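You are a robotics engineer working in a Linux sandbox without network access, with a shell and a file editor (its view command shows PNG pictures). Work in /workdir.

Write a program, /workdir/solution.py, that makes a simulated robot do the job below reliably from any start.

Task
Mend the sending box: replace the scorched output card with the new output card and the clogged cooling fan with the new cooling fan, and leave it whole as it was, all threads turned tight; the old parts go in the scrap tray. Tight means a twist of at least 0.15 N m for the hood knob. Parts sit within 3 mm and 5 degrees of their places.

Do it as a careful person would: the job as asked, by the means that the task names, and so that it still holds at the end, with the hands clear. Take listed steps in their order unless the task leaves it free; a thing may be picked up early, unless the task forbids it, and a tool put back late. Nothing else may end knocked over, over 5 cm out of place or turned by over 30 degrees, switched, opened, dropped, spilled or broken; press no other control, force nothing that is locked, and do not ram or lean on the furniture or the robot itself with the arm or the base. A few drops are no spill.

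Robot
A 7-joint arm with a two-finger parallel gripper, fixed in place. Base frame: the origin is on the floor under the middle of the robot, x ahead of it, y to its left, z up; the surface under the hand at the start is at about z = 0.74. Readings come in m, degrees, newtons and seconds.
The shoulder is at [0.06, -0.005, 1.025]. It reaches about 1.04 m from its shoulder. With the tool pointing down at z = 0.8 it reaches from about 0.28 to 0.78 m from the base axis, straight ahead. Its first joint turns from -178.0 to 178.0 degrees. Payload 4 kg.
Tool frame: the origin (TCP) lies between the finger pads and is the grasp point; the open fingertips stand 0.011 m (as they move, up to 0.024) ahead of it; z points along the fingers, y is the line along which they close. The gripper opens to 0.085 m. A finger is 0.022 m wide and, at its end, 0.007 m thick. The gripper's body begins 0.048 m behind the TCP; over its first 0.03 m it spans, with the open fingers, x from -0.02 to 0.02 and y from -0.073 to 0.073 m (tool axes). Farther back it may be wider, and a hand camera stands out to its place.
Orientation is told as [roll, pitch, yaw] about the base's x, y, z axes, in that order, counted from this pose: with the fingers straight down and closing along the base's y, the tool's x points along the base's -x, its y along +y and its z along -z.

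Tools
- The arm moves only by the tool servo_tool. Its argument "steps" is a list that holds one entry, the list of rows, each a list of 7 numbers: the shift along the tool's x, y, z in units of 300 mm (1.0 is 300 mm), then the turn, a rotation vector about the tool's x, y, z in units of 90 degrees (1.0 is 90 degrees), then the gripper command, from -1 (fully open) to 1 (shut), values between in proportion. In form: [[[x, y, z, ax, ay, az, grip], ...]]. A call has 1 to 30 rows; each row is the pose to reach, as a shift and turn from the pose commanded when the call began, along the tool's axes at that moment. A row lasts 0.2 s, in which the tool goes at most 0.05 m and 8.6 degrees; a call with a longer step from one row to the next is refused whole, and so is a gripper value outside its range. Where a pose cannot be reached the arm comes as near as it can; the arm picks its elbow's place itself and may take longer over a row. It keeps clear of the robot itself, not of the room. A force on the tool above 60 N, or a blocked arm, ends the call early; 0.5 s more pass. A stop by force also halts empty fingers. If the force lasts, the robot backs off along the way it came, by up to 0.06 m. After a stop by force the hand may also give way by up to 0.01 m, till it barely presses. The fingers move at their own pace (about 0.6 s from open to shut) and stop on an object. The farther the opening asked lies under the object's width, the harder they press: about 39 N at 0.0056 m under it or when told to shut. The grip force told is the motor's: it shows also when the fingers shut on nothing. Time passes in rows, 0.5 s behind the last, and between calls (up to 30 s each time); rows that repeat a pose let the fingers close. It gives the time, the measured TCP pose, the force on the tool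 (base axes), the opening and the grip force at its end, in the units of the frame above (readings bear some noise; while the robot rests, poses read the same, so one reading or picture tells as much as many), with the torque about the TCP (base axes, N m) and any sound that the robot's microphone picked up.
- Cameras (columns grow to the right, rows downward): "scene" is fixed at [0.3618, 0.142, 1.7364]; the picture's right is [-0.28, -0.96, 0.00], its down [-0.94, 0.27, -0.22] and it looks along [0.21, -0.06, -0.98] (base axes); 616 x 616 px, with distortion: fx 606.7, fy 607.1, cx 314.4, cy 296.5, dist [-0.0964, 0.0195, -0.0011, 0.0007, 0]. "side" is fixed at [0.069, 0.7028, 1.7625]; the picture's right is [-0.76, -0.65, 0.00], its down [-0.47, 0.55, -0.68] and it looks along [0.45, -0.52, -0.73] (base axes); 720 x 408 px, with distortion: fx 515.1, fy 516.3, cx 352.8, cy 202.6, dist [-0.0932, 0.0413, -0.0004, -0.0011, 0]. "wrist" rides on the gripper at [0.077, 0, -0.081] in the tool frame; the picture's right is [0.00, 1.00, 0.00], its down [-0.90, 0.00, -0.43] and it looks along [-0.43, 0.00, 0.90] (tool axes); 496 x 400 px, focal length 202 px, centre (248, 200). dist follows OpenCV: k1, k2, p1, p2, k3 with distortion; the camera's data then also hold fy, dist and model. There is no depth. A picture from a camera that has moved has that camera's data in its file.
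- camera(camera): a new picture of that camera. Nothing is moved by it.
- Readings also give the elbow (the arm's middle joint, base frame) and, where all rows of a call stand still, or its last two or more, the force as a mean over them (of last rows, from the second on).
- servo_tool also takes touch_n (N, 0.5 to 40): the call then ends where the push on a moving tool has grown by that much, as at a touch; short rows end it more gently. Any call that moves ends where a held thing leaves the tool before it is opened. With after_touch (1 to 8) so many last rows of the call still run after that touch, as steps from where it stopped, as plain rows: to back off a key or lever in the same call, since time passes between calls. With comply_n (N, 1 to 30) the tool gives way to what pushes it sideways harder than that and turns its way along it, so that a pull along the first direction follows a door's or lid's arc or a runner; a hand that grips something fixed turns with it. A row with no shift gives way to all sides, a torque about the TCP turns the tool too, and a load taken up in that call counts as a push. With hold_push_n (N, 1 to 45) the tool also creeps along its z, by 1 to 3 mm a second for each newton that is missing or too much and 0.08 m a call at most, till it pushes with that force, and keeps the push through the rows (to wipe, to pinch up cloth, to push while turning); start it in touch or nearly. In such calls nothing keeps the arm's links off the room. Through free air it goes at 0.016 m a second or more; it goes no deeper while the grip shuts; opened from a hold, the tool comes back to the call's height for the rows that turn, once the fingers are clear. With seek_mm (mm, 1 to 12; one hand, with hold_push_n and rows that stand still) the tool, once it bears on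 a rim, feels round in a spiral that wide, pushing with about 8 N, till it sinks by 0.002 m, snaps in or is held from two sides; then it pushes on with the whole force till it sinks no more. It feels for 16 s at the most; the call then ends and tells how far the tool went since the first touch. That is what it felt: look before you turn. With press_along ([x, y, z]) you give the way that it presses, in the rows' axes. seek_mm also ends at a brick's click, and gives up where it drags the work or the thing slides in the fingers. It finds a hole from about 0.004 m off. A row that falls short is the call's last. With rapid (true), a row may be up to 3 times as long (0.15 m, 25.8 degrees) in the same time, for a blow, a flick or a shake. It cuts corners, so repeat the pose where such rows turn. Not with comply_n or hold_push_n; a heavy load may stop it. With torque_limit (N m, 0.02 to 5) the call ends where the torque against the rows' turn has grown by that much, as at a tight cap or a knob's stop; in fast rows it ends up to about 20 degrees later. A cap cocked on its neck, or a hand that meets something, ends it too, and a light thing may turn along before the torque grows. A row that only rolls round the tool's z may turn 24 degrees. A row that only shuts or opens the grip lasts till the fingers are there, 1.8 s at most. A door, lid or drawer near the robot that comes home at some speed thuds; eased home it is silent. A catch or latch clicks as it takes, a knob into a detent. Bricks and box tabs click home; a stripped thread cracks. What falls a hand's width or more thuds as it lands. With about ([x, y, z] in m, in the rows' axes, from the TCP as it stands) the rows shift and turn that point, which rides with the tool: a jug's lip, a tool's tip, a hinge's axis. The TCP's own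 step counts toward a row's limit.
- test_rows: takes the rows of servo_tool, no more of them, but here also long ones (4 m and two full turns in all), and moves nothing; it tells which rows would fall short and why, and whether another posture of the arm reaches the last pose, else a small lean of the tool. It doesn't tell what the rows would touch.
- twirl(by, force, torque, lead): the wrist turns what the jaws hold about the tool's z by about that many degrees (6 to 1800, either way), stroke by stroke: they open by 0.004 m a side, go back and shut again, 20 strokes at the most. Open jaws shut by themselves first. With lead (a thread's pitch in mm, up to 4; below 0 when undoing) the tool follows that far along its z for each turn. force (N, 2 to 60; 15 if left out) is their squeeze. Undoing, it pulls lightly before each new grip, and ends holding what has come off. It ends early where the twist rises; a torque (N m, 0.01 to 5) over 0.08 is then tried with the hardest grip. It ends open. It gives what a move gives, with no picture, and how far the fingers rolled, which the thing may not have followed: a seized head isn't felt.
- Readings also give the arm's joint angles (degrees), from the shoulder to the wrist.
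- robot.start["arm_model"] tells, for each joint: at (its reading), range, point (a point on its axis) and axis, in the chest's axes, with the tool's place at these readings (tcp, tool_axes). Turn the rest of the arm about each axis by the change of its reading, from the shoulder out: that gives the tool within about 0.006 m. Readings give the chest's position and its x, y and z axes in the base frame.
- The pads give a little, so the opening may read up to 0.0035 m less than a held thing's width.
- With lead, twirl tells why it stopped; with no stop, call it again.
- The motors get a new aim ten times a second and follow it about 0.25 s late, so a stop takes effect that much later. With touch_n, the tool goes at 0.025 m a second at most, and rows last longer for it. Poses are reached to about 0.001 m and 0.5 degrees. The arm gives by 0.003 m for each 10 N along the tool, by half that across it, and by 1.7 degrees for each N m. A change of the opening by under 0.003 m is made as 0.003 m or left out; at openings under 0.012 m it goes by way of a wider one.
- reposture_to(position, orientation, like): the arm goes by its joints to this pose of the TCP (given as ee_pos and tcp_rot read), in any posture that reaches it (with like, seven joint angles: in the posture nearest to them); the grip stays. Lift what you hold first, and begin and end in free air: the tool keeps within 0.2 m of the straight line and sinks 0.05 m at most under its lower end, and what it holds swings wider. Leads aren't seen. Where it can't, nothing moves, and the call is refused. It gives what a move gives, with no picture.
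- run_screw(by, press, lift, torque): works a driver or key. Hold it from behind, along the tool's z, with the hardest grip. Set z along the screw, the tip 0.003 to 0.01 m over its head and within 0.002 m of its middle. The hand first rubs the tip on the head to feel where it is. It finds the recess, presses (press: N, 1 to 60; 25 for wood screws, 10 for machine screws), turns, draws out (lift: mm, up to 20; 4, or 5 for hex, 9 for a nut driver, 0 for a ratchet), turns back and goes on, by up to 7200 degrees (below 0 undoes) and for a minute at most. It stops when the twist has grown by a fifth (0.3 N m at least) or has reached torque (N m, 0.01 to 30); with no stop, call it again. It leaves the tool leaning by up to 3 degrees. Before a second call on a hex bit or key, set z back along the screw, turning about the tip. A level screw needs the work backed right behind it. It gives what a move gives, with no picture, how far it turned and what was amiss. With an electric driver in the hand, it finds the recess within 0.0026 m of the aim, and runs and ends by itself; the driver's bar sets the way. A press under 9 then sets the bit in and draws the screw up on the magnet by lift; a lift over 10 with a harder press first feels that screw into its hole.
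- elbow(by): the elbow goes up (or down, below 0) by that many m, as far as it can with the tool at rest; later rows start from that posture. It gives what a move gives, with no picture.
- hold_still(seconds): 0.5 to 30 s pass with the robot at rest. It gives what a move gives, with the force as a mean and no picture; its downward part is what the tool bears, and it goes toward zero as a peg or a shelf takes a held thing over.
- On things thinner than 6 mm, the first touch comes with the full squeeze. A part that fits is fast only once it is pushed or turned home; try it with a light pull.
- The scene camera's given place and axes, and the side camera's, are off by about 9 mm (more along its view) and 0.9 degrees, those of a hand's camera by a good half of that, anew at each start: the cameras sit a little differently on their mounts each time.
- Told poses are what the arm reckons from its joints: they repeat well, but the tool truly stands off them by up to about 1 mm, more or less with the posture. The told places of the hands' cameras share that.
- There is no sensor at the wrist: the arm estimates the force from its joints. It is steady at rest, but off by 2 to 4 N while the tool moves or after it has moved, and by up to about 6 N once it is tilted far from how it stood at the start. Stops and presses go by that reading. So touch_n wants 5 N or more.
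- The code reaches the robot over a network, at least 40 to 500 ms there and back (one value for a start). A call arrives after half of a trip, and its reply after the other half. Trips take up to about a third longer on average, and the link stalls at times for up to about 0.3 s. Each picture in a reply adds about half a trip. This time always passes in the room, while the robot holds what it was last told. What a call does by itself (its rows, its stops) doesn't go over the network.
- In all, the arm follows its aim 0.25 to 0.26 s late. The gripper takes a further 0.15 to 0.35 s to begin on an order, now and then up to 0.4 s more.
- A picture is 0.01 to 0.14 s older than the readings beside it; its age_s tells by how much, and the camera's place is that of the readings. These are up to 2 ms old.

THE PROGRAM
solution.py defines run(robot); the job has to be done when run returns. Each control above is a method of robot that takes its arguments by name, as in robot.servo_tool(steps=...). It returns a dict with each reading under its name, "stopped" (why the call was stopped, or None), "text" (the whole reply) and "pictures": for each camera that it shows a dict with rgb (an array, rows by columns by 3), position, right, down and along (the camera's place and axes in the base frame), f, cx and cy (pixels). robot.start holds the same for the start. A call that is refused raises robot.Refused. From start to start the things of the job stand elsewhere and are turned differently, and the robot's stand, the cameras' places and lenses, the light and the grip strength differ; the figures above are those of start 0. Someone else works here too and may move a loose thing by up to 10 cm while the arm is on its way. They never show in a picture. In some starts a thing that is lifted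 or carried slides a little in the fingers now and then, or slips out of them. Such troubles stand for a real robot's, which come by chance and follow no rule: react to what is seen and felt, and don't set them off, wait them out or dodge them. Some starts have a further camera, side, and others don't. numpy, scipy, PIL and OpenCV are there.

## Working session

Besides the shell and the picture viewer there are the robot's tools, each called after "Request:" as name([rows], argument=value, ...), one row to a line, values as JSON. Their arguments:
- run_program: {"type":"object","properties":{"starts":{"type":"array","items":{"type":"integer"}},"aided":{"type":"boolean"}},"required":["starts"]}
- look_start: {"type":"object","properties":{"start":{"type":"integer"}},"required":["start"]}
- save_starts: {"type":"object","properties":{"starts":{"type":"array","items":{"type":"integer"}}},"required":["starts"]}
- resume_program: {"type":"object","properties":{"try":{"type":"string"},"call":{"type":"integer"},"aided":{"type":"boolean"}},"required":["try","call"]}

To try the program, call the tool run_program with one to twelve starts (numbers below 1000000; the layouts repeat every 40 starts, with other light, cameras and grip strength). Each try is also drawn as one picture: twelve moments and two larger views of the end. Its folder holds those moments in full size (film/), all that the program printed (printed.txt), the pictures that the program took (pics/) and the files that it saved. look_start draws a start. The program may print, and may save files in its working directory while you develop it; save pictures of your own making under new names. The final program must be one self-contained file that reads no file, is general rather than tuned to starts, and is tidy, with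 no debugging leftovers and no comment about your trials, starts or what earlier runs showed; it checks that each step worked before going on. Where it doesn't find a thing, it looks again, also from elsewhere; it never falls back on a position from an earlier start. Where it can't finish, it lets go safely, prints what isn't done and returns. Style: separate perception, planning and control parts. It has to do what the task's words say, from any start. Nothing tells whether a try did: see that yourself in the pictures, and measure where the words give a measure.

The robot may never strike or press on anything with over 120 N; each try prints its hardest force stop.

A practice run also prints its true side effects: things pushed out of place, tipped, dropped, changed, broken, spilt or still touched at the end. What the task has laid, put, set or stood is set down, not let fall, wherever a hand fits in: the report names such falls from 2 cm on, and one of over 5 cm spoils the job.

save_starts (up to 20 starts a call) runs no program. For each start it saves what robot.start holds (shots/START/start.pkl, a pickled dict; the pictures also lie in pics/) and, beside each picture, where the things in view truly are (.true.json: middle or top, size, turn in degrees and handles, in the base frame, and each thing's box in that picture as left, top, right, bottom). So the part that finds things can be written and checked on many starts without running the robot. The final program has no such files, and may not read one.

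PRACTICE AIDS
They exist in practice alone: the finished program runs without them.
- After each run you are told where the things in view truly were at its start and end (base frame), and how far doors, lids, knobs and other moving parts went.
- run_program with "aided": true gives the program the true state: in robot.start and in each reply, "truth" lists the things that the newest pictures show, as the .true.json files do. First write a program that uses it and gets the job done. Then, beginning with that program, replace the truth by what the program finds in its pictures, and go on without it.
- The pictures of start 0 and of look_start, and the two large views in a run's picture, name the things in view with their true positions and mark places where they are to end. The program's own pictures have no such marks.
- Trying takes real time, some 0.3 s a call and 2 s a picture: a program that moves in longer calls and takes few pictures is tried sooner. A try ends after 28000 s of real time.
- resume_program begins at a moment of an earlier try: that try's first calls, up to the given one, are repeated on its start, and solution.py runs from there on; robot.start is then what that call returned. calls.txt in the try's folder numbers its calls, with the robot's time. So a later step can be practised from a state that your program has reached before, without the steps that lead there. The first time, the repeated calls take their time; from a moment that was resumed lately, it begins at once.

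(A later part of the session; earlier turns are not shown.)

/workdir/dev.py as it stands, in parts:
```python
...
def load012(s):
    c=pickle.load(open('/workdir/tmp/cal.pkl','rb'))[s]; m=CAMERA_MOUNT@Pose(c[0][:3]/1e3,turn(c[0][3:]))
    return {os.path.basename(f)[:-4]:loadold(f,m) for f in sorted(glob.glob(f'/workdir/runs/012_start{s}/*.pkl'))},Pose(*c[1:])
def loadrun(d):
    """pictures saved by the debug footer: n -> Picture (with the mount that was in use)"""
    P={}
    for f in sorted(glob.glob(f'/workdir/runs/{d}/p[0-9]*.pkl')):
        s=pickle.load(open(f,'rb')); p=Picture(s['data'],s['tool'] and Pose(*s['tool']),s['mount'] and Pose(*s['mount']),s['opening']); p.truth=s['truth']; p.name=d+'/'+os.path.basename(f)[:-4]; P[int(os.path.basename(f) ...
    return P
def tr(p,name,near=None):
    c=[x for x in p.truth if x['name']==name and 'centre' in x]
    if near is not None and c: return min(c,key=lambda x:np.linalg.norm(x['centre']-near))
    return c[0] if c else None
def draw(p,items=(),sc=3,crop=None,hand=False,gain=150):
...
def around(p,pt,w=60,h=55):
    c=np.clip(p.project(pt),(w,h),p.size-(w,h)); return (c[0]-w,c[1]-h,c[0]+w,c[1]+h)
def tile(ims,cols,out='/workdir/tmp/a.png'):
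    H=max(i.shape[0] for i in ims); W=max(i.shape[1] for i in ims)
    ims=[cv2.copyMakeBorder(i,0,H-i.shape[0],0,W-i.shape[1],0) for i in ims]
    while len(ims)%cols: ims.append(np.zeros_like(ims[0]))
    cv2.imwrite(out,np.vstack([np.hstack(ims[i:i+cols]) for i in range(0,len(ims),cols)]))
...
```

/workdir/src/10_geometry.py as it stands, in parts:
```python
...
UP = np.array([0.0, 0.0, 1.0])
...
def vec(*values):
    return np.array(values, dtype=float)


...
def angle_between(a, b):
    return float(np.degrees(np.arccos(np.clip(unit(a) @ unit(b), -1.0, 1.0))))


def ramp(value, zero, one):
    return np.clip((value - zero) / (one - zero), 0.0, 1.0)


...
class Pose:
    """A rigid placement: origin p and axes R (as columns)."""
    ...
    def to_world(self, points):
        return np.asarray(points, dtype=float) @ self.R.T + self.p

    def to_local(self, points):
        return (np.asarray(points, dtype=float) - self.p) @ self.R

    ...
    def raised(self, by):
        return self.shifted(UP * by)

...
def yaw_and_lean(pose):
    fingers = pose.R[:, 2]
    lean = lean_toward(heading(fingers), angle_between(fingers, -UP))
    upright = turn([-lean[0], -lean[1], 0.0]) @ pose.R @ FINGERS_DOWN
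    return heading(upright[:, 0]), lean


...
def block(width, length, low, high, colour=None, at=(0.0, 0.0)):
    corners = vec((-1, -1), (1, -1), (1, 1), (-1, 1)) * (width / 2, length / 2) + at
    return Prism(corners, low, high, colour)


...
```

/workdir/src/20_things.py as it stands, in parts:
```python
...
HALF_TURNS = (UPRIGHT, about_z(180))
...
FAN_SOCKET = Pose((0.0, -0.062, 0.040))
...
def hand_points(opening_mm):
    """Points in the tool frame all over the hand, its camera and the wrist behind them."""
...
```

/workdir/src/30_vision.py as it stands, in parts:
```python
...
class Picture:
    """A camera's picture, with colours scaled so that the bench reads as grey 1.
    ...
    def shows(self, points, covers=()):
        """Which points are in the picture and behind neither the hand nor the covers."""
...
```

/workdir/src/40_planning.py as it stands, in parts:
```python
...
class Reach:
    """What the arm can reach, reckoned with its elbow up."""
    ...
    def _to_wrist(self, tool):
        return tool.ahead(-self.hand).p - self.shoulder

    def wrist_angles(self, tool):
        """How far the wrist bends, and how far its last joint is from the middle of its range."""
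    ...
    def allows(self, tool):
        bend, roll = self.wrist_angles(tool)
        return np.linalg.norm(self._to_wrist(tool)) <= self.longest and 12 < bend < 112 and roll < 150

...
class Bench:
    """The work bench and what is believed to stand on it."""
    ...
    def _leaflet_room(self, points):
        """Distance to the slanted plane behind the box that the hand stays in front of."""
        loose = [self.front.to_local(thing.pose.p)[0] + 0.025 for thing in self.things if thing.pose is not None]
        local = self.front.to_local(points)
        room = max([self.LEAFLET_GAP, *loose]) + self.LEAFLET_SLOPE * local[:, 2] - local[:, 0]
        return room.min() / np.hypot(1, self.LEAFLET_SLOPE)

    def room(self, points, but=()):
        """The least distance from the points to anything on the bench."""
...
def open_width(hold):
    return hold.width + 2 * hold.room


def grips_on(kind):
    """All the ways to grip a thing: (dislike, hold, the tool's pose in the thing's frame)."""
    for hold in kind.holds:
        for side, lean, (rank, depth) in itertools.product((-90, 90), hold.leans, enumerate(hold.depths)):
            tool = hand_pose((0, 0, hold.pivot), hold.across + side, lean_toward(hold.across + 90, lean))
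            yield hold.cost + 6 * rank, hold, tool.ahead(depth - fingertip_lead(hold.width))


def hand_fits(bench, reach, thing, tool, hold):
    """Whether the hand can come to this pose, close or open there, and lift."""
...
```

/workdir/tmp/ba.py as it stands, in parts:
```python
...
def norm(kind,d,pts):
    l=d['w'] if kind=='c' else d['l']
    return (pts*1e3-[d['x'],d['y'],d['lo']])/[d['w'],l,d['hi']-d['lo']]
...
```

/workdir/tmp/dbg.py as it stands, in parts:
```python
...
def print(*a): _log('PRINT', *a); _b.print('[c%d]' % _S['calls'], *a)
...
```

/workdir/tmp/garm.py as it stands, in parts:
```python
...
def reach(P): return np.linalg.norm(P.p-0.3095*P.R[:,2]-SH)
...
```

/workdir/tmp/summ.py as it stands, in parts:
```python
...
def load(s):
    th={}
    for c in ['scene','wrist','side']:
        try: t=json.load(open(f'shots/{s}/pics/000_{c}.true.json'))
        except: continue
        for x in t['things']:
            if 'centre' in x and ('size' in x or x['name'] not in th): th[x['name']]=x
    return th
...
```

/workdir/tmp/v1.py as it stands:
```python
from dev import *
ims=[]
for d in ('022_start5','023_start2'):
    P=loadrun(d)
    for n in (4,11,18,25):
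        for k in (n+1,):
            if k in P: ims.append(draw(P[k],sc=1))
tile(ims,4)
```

View /workdir/tmp/a.png

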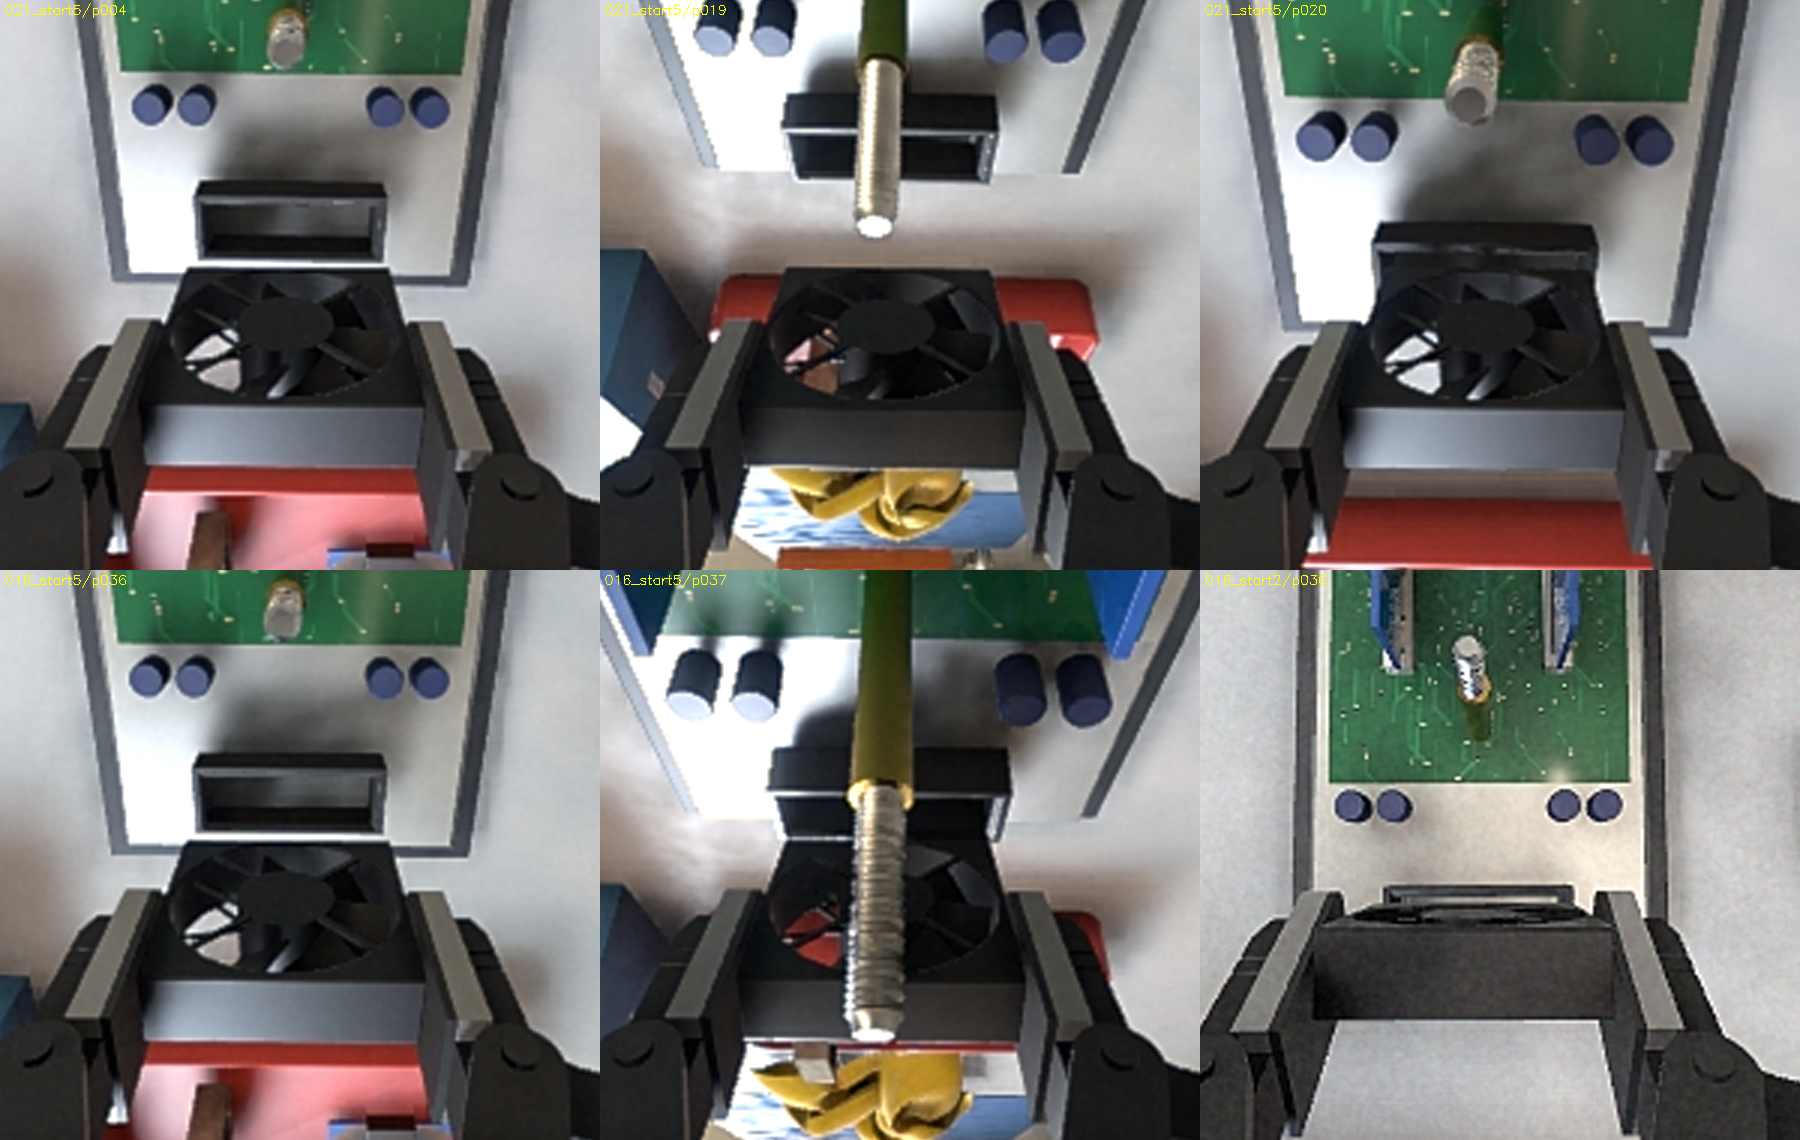

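View /workdir/start0/pics/000_scene.png

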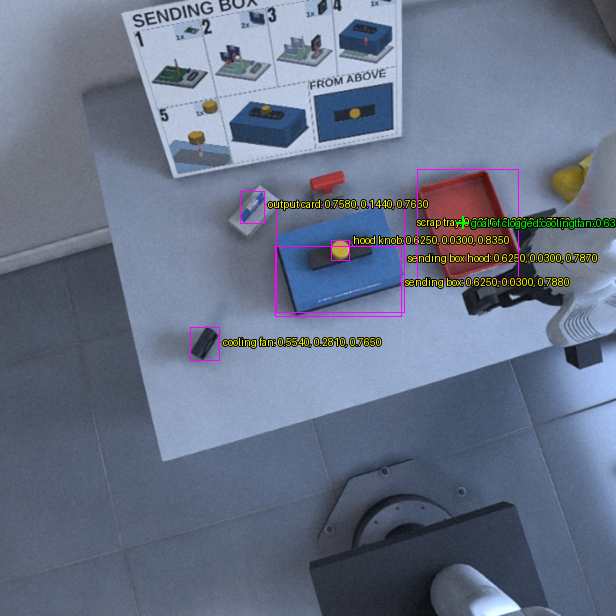

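```bash
cd /workdir && echo $PYTHONPATH; cat > py <<'E'
#!/bin/sh
cd /workdir; PYTHONPATH=/workdir:/workdir/tmp:$PYTHONPATH exec python3 "$@"
E
chmod +x py; ./py tmp/v1.py
```

```text
(no output)
```

View /workdir/tmp/a.png

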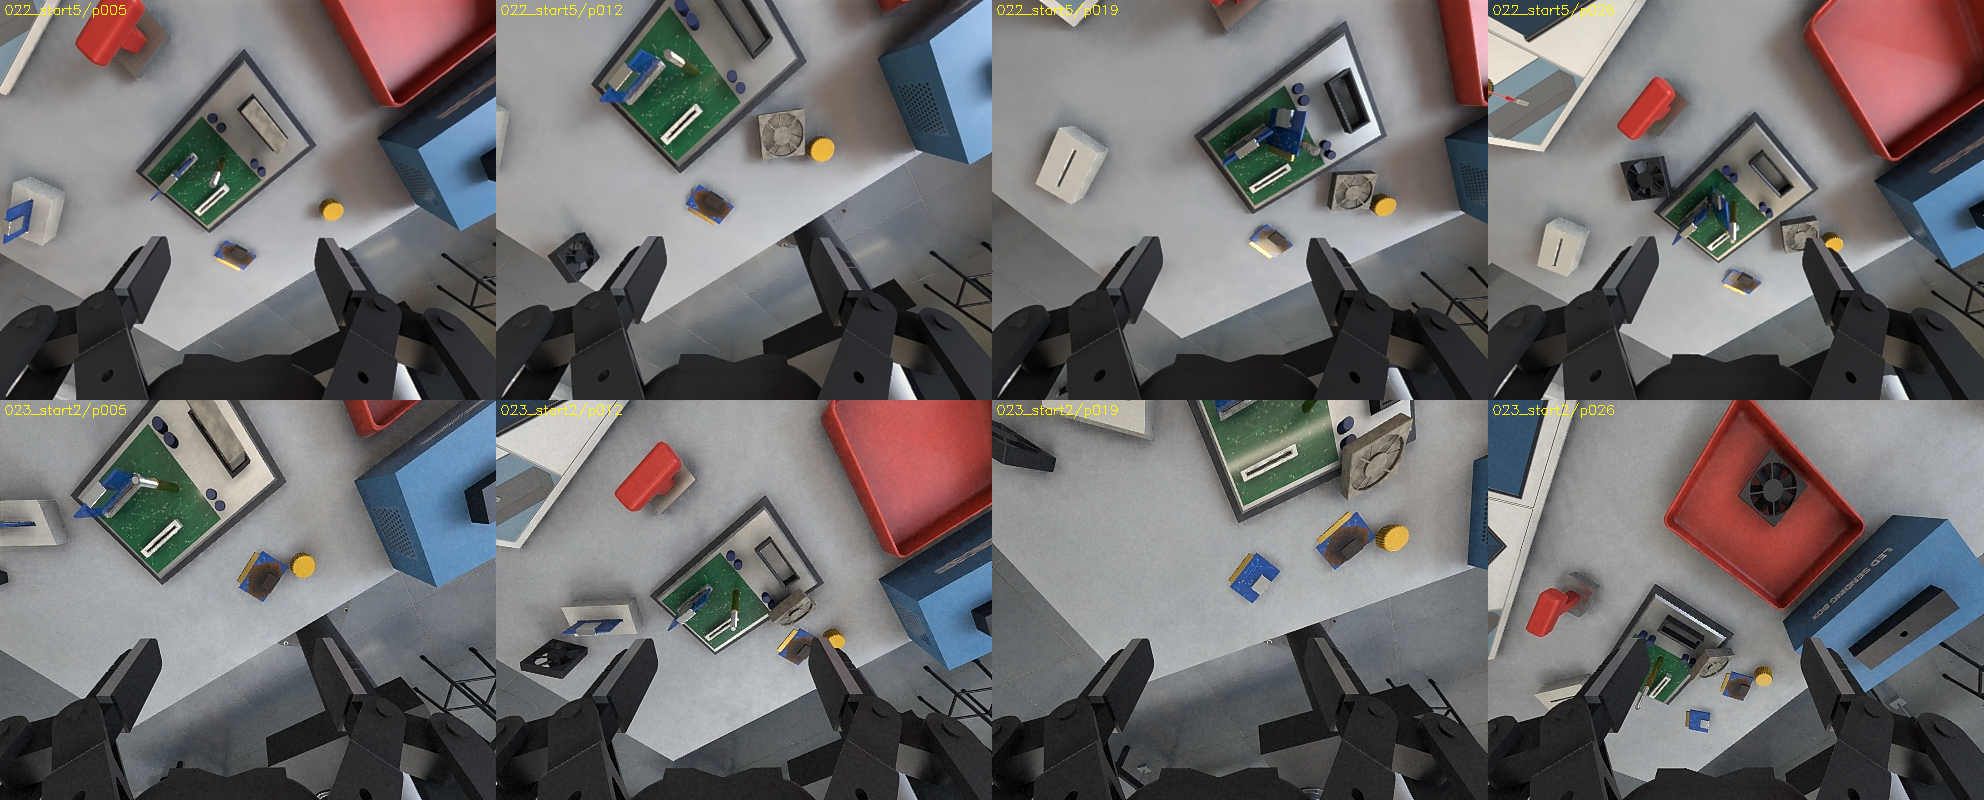

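```bash
cd /workdir && ls runs/016_start1 | grep state; grep -n "plan_move\|PRINT\|search NEW_FAN\|search PULLER" runs/016_start1/log.txt | cut -c1-170 | head -30
cat >> dev.py <<'E'
def loadstate(f):
    s=pickle.load(open('/workdir/runs/'+f,'rb')); b=Bench(); P=lambda t: t and Pose(*t)
    b.level,b.front,b.edges=s['level'],P(s['front']),s['edges']
    for k,t in s['poses'].items(): getattr(b,k).pose=P(t)
    b.seats={getattr(b,k):P(t) for k,t in s['seats'].items()}
    return b,Reach(s['start']),[Picture(d,P(t),P(s['mount']),o) for d,t,o in s['overview']]
E
```

```text
state_c100.pkl
state_c119.pkl
state_c13.pkl
state_c19.pkl
state_c35.pkl
state_c52.pkl
state_c56.pkl
state_c75.pkl
27:    search PULLER [757.7  10.6 736.3] y-1.0 t0.0 score 0.91 supp 0.38 2.8s
29:    search NEW_FAN [740.2  86.7 763.5] y72.4 t0.0 score 0.70 supp 0.91 10.5s
31:    plan_move hood knob across 0 yaw 179 lean [ 0. -0.] goal [624.2  31.1 833.5] y-0.7 t0.0 0.0s
56:    plan_move hood across 0 yaw -91 lean [ 0. -0.] goal [ 467.  -201.7  738.8] y179.3 t0.0 0.0s
90:    plan_move scorched card across 0 yaw -91 lean [ 0. -0.] goal [ 590.9 -191.6  764.6] y89.3 t25.0 0.1s
109:    plan_move new card across 0 yaw -108 lean [0. 0.] goal [598.2  76.9 777. ] y-0.7 t0.0 0.0s
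147:    plan_move clogged fan across 0 yaw 89 lean [ 0. -0.] goal [ 671.  -204.5  768.8] y-90.7 t0.0 0.1s
165:    search NEW_FAN [739.7  87.4 763.8] y72.3 t0.0 score 0.81 supp 1.00 1.4s
166:    plan_move new fan None 0.6s
167:PRINT fit the new fan: there is no way to grip the new fan
172:    search NEW_FAN [739.7  87.4 763.7] y72.3 t0.0 score 0.81 supp 0.98 1.3s
173:    plan_move new fan None 0.6s
174:PRINT fit the new fan: there is no way to grip the new fan
179:    search NEW_FAN [739.6  87.3 763.6] y72.3 t0.0 score 0.82 supp 1.00 1.3s
180:    plan_move new fan None 0.6s
181:PRINT fit the new fan: there is no way to grip the new fan
186:    search NEW_FAN [739.5  87.3 763.9] y72.3 t0.0 score 0.81 supp 1.00 1.2s
187:    plan_move new fan None 0.5s
188:PRINT fit the new fan: there is no way to grip the new fan
193:    search NEW_FAN [739.5  87.3 763.9] y72.2 t0.0 score 0.81 supp 0.99 1.2s
194:    plan_move new fan None 0.6s
195:PRINT fit the new fan: there is no way to grip the new fan
200:    search NEW_FAN [739.7  87.1 763.7] y72.3 t0.0 score 0.81 supp 1.00 1.1s
201:    plan_move new fan None 0.6s
202:PRINT fit the new fan: there is no way to grip the new fan
203:PRINT Giving up: could not fit the new fan. Not done: fit the new fan; put the hood back; screw the hood knob on tight.
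```

```bash
cd /workdir && cat > tmp/t1.py <<'E'
from dev import *
b,r,ov=loadstate('016_start1/state_c119.pkl')
for t in b.things: print(t.name, t.pose and (b.front.to_local(t.pose.p)*1e3).round(), t.pose and round(t.pose.yaw))
th=b.new_fan
for cost,hold,grip in grips_on(th.kind):
    pick=th.pose@grip
    out=[]
    for tool in [pick]+[b.box.pose@FAN_SOCKET@Pose(R=t)@grip for t in HALF_TURNS]:
        why=''
        if not(r.allows(tool) and r.allows(tool.raised(.025))): why='reach(%.3f %d %d)'%(np.linalg.norm(r._to_wrist(tool.raised(.025))),*r.wrist_angles(tool))
        else:
            pts=tool.to_world(hand_points(round(1000*open_width(hold))))
            rooms={o.name:b.room(pts,[x for x in b.things if x is not o]) for o in b.things if o is not th}
            lf=b._leaflet_room(pts)
            why='ok' if hand_fits(b,r,th,tool,hold) else 'low%.3f lf%.3f '%(pts[:,2].min()-b.level,lf)+' '.join('%s%.3f'%(k[:6],v) for k,v in rooms.items() if v<0.004 and v<lf)
        out.append(why)
    print(hold.across,round(yaw_and_lean(pick)[0]),round(angle_between(pick.R[:,2],-UP)),out)
E
./py tmp/t1.py
```

```text
box [1. 1. 0.] -1
hood [-155. -234.   -1.] 180
hood knob [-150.  -60.    8.] -91
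new card [-25.  47.  38.] -1
scorched card [ -30. -223.   25.] 89
new fan [115.  57.  25.] 72
clogged fan [  51. -236.   30.] -91
sound card [27. 47. 38.] -1
spares holder [ 81. 192.   0.] 162
scrap tray [  10. -235.    1.] -1
module puller [134. -19.  -2.] -1
0 -18 50 ['low0.009 lf0.051 box-0.002 new ca-0.001 sound -0.001 module0.001', 'low0.024 lf0.121 box-0.002 new ca-0.001 sound -0.001', 'ok']
0 -18 40 ['low0.025 lf0.050 new ca-0.000 sound 0.004 module0.001', 'low0.040 lf0.124 box-0.000 new ca-0.001 sound -0.001', 'ok']
0 -18 30 ['low0.026 lf0.048 new ca0.003 module0.001', 'ok', 'ok']
0 -18 20 ['low0.027 lf0.048 module0.001', 'ok', 'ok']
0 -18 10 ['low0.029 lf0.047 module0.001', 'ok', 'ok']
0 -18 0 ['reach(0.692 72 154)', 'ok', 'ok']
0 -18 10 ['reach(0.742 92 156)', 'ok', 'ok']
0 -18 20 ['reach(0.790 100 157)', 'ok', 'ok']
0 -18 30 ['reach(0.835 108 158)', 'ok', 'ok']
0 -18 40 ['reach(0.876 115 158)', 'ok', 'low0.040 lf0.124 box-0.000']
0 -18 50 ['reach(0.913 122 158)', 'ok', 'low0.039 lf0.121 box-0.002']
0 162 50 ['reach(0.476 33 151)', 'low0.039 lf0.121 box-0.002', 'ok']
0 162 40 ['low0.025 lf0.050 module0.001', 'low0.040 lf0.124 box-0.000', 'ok']
0 162 30 ['low0.026 lf0.048 module0.001', 'ok', 'ok']
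0 162 20 ['low0.027 lf0.048 module0.001', 'ok', 'ok']
0 162 10 ['low0.029 lf0.028 module0.001', 'ok', 'ok']
0 162 0 ['low0.031 lf0.008 module0.002', 'ok', 'ok']
0 162 10 ['reach(0.742 92 23)', 'ok', 'ok']
0 162 20 ['reach(0.790 100 22)', 'ok', 'ok']
0 162 30 ['reach(0.835 108 21)', 'ok', 'ok']
0 162 40 ['reach(0.876 115 21)', 'ok', 'low0.040 lf0.124 box-0.000 new ca-0.001 sound -0.001']
0 162 50 ['reach(0.913 122 21)', 'ok', 'low0.024 lf0.121 box-0.002 new ca-0.001 sound -0.001']
90 72 40 ['low0.023 lf0.030 module-0.007', 'ok', 'reach(0.773 118 1)']
90 72 30 ['low0.024 lf0.032 module-0.003', 'reach(0.408 4 15)', 'reach(0.729 111 1)']
90 72 20 ['low0.025 lf0.030 module0.001', 'reach(0.463 16 175)', 'low0.040 lf0.086 box-0.003']
90 72 10 ['ok', 'reach(0.519 34 177)', 'low0.041 lf0.104 box-0.002']
90 72 0 ['ok', 'reach(0.575 52 178)', 'low0.043 lf0.124 box-0.003']
90 72 10 ['ok', 'reach(0.629 70 178)', 'low0.041 lf0.146 box-0.002']
90 72 20 ['reach(0.744 93 123)', 'reach(0.681 89 178)', 'low0.040 lf0.165 box-0.003']
90 72 30 ['reach(0.771 98 126)', 'reach(0.729 111 178)', 'reach(0.408 4 164)']
90 72 40 ['reach(0.797 103 128)', 'reach(0.773 118 178)', 'reach(0.358 25 178)']
90 -108 40 ['low0.023 lf0.030 module-0.007', 'reach(0.358 25 178)', 'reach(0.773 118 178)']
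90 -108 30 ['low0.024 lf0.032 module-0.003', 'reach(0.408 4 164)', 'reach(0.729 111 178)']
90 -108 20 ['low0.025 lf0.030 module0.001', 'low0.040 lf0.165 box-0.003', 'reach(0.681 89 178)']
90 -108 10 ['ok', 'low0.041 lf0.146 box-0.002', 'reach(0.629 70 178)']
90 -108 0 ['ok', 'low0.043 lf0.124 box-0.003', 'reach(0.575 52 178)']
90 -108 10 ['ok', 'low0.041 lf0.104 box-0.002', 'reach(0.519 34 177)']
90 -108 20 ['reach(0.744 93 56)', 'low0.040 lf0.086 box-0.003', 'reach(0.463 16 175)']
90 -108 30 ['reach(0.771 98 53)', 'reach(0.729 111 1)', 'reach(0.408 4 15)']
90 -108 40 ['reach(0.797 103 51)', 'reach(0.773 118 1)', 'ok']
```

```bash
cd /workdir && cat > tmp/v1.py <<'E'
from dev import *
b,r,ov=loadstate('016_start1/state_c119.pkl')
P=loadrun('016_start1'); ims=[]
sh=[block(0.020,0.060,0.046,0.064,'red'),block(0.036,0.064,0,0.02,'any')]
print([x for x in P[3].truth if 'pull' in x['name']])
for n,p in P.items():
    if p.tool is not None and p.shows(b.puller.pose.p[None]+UP*.03)[0] and len(ims)<8 and n in (2,3,4,5,6,7,9,10,30,31,32,33,34):
        ims.append(draw(p,[(sh,b.puller.pose)],sc=3,crop=around(p,b.puller.pose.p+UP*.03,65,65)))
tile(ims,4)
E
./py tmp/v1.py
```

```text
[{'name': 'module puller', 'centre': [0.76, 0.01, 0.772], 'size': [0.032, 0.06, 0.064], 'yaw': 180.0, 'tilt': 0, 'foot_top_z': [0.74, 0.804]}]
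```

View /workdir/tmp/a.png

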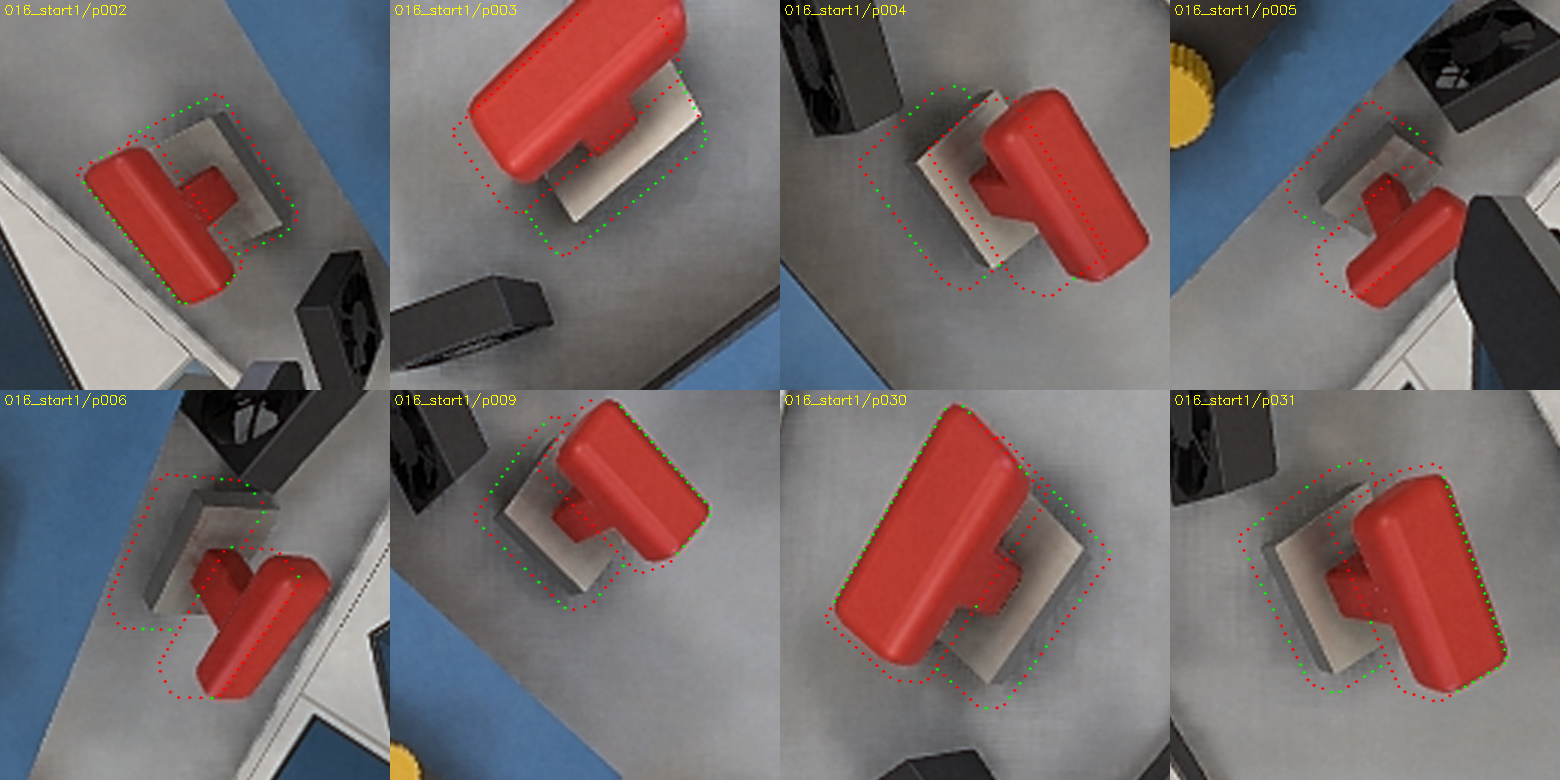

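```bash
cd /workdir && for d in runs/01[3-6]*; do echo $d $(grep card_blueness $d/log.txt | awk '{print $2}') q3max $(grep -o " q [-0-9.]* " $d/log.txt | awk '{v=$2<0?-$2:$2; if(v>m)m=v} END{print m}'); done
cat > tmp/t1.py <<'E'
from dev import *
for s in (1,9,11,12):
    P,B=load012(s)
    for k,p in P.items():
        t=p.truth and tr(p,'scorched output card')
        if t: print(s,(B.to_local(t['centre'])*1e3).round(),B.yaw); break
E
./py tmp/t1.py; grep -n "left the tool" runs/*/log.txt | cut -c1-260
```

```text
runs/013_start9 q3max 45.6
runs/014_start0 q3max 2.7
runs/014_start1 q3max 23.4
runs/015_start0 0.09 1.00 q3max 102.3
runs/015_start1 0.08 1.00 q3max 112
runs/016_start1 0.09 1.00 q3max 50.1
runs/016_start2 0.09 1.00 q3max 61.4
runs/016_start3 0.11 1.00 q3max 56
runs/016_start5 0.12 1.00 q3max 39.6
1 [-26.  45.  40.] -0.024969543994524977
9 [-27.  47.  40.] -0.019775717857788287
11 [-26.  46.  40.] 44.95698929456495
12 [-26.  45.  39.] -0.027863895948156536
runs/012_start11/log.txt:37:move 284.9 p [0.3599, 0.1653, 0.8898] r [0.0, -0.2, 145.0] F [0.0, 1.6, 0.4] w 0.0 23.8 q 5.0 -61.0 heard: thud | stopped in row 15: the held thing left the tool; the commanded pose is now the measured one
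runs/012_start12/log.txt:148:move 424.7 p [0.6347, -0.0568, 0.8897] r [-0.5, -0.1, 105.6] F [0.7, 0.1, -1.8] w 0.0388 0.1 q 18.9 -58.5 stopped in row 20: the held thing left the tool; the commanded pose is now the measured one
runs/015_start0/log.txt:207:c159 t572 fit_fan>line_up>go [0.6354, -0.0558, 0.8529] [0.0, 0.0, -89.8] F [0.5, -1.6, 0.5] w 0.0388 0.0 q 74.1 83.1 133.6 stopped in row 26: the held thing left the tool; the commanded pose is now the measured one
runs/016_start2/log.txt:230:c172 t548 fit_knob>line_up>go [0.5317, -0.0775, 0.8639] [0.0, -0.1, -175.4] F [2.2, 0.1, -1.0] w 0.0 28.0 q 2.2 50.6 15.5 stopped in row 6: the held thing left the tool
```

```bash
cd /workdir && cat > tmp/v1.py <<'E'
from dev import *
ims=[]
for d,ns,name in (('022_start5',(11,13,19,21),'clogged cooling fan'),('023_start2',(11,13,19,21),'clogged cooling fan'),('022_start5',(12,13,19,21),'scorched output card'),('023_start2',(5,6,19,21),'scorched output card')):
    P=loadrun(d)
    c=[tr(P[n],name) for n in P if n>=ns[0] and n<24 and P[n].truth and tr(P[n],name)][-1]['centre']
    for n in ns: ims.append(draw(P[n],sc=4,crop=around(P[n],vec(*c),50,42)))
tile(ims,4)
E
./py tmp/v1.py
```

```text
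(no output)
```

View /workdir/tmp/a.png

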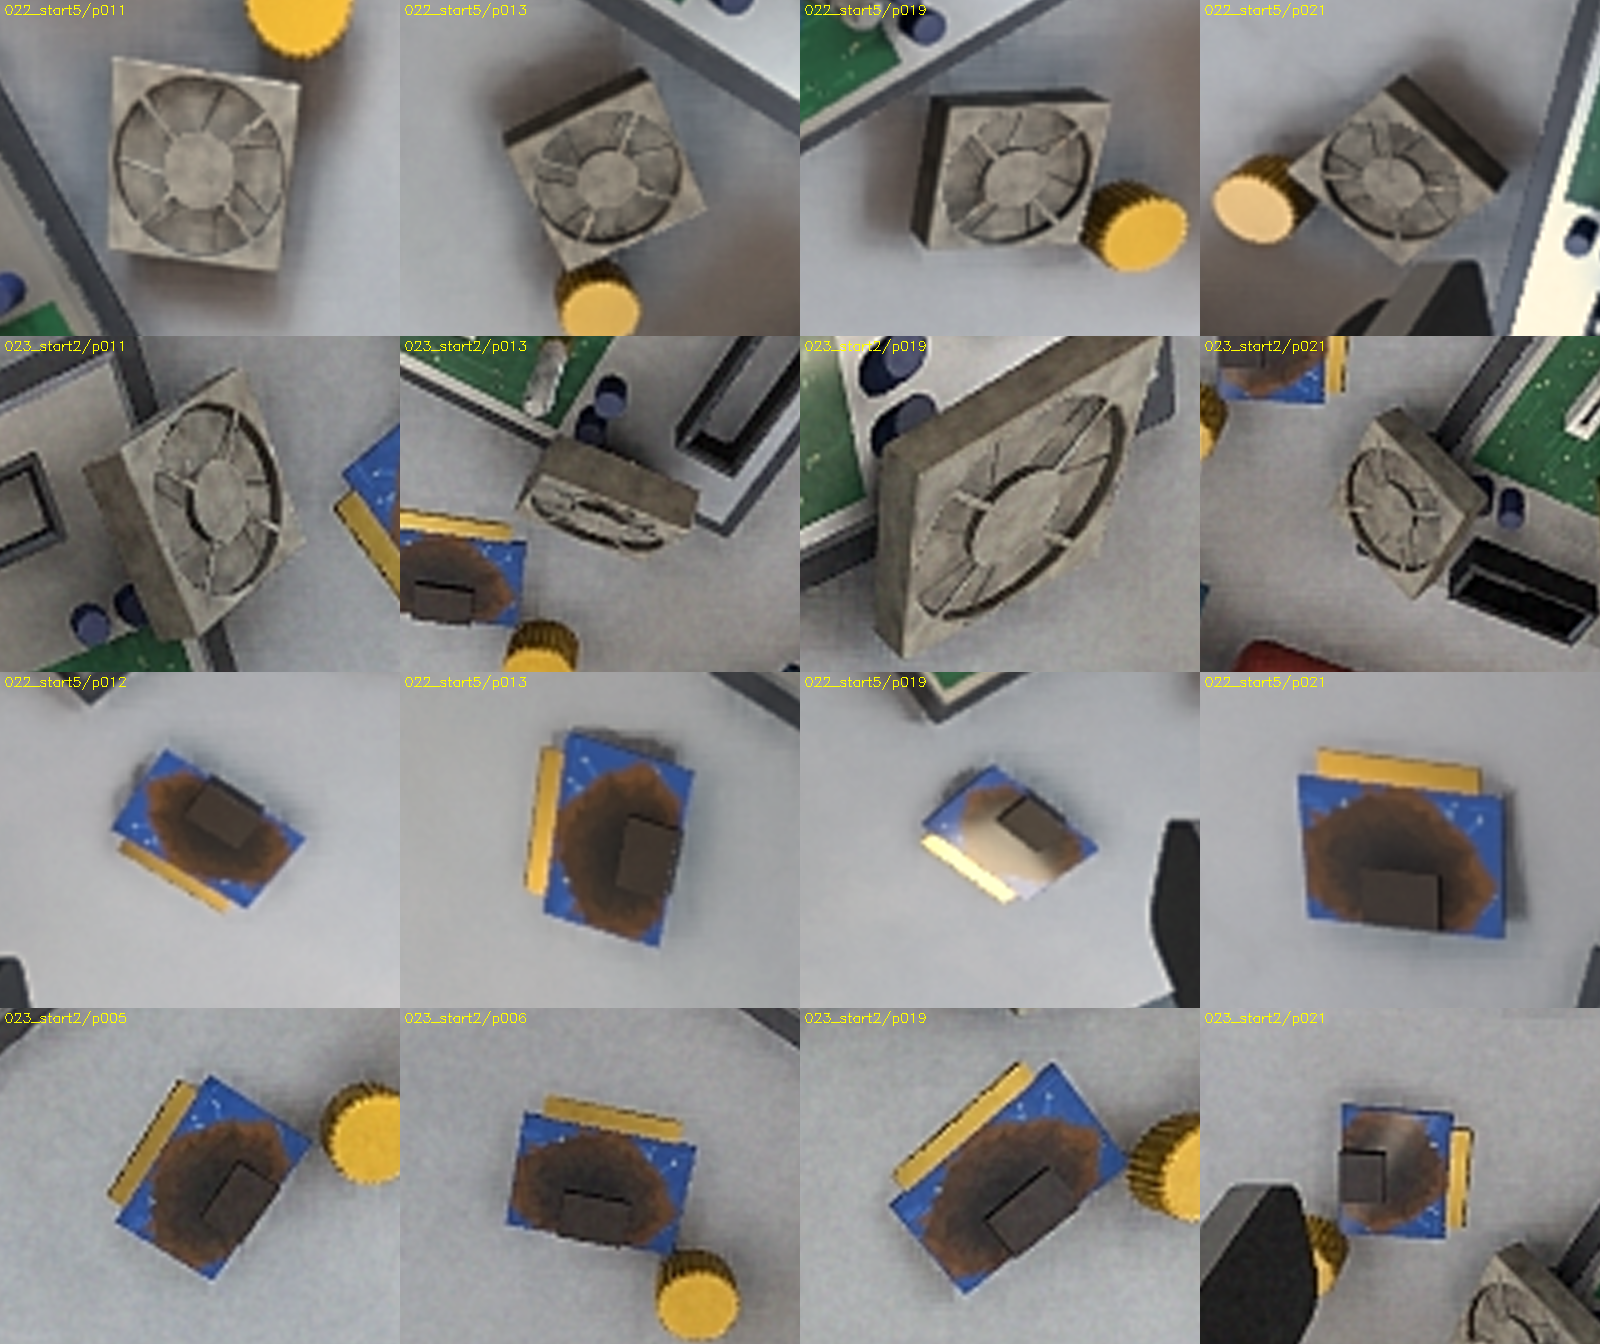

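```bash
cd /workdir && cat > tmp/v1.py <<'E'
from dev import *
def maps(p):
    r,g,b=np.moveaxis(cv2.GaussianBlur(p.rgb,(0,0),1.0),2,0); l=(r+g+b)/3
    w=(g-b)/(l+.1); rg=(r-g)/(l+.1)
    dusty=ramp(w,0.05,0.11)*ramp(w,0.45,0.3)*ramp(rg,0.25,0.15)*ramp(rg,-0.08,-0.02)
    return dusty,w,l
ims=[]
pics=[loadrun('022_start5')[13],loadrun('023_start2')[13]]
for d,n in (('016_start3',None),('016_start1',None),('015_start0',None)):
    P=loadrun(d); pics+=[P[31]]
for s in (9,11,12):
    P,B=load012(s); ks=[k for k,p in P.items() if p.tool is not None and p.truth and tr(p,'clogged cooling fan')]; pics.append(P[ks[len(ks)//2]])
for p in pics:
    a=draw(p,sc=1); d,w,l=maps(p)
    ims+=[a,cv2.cvtColor((d*255).astype(np.uint8),cv2.COLOR_GRAY2BGR)]
tile(ims,4)
E
./py tmp/v1.py
```

```text
(no output)
```

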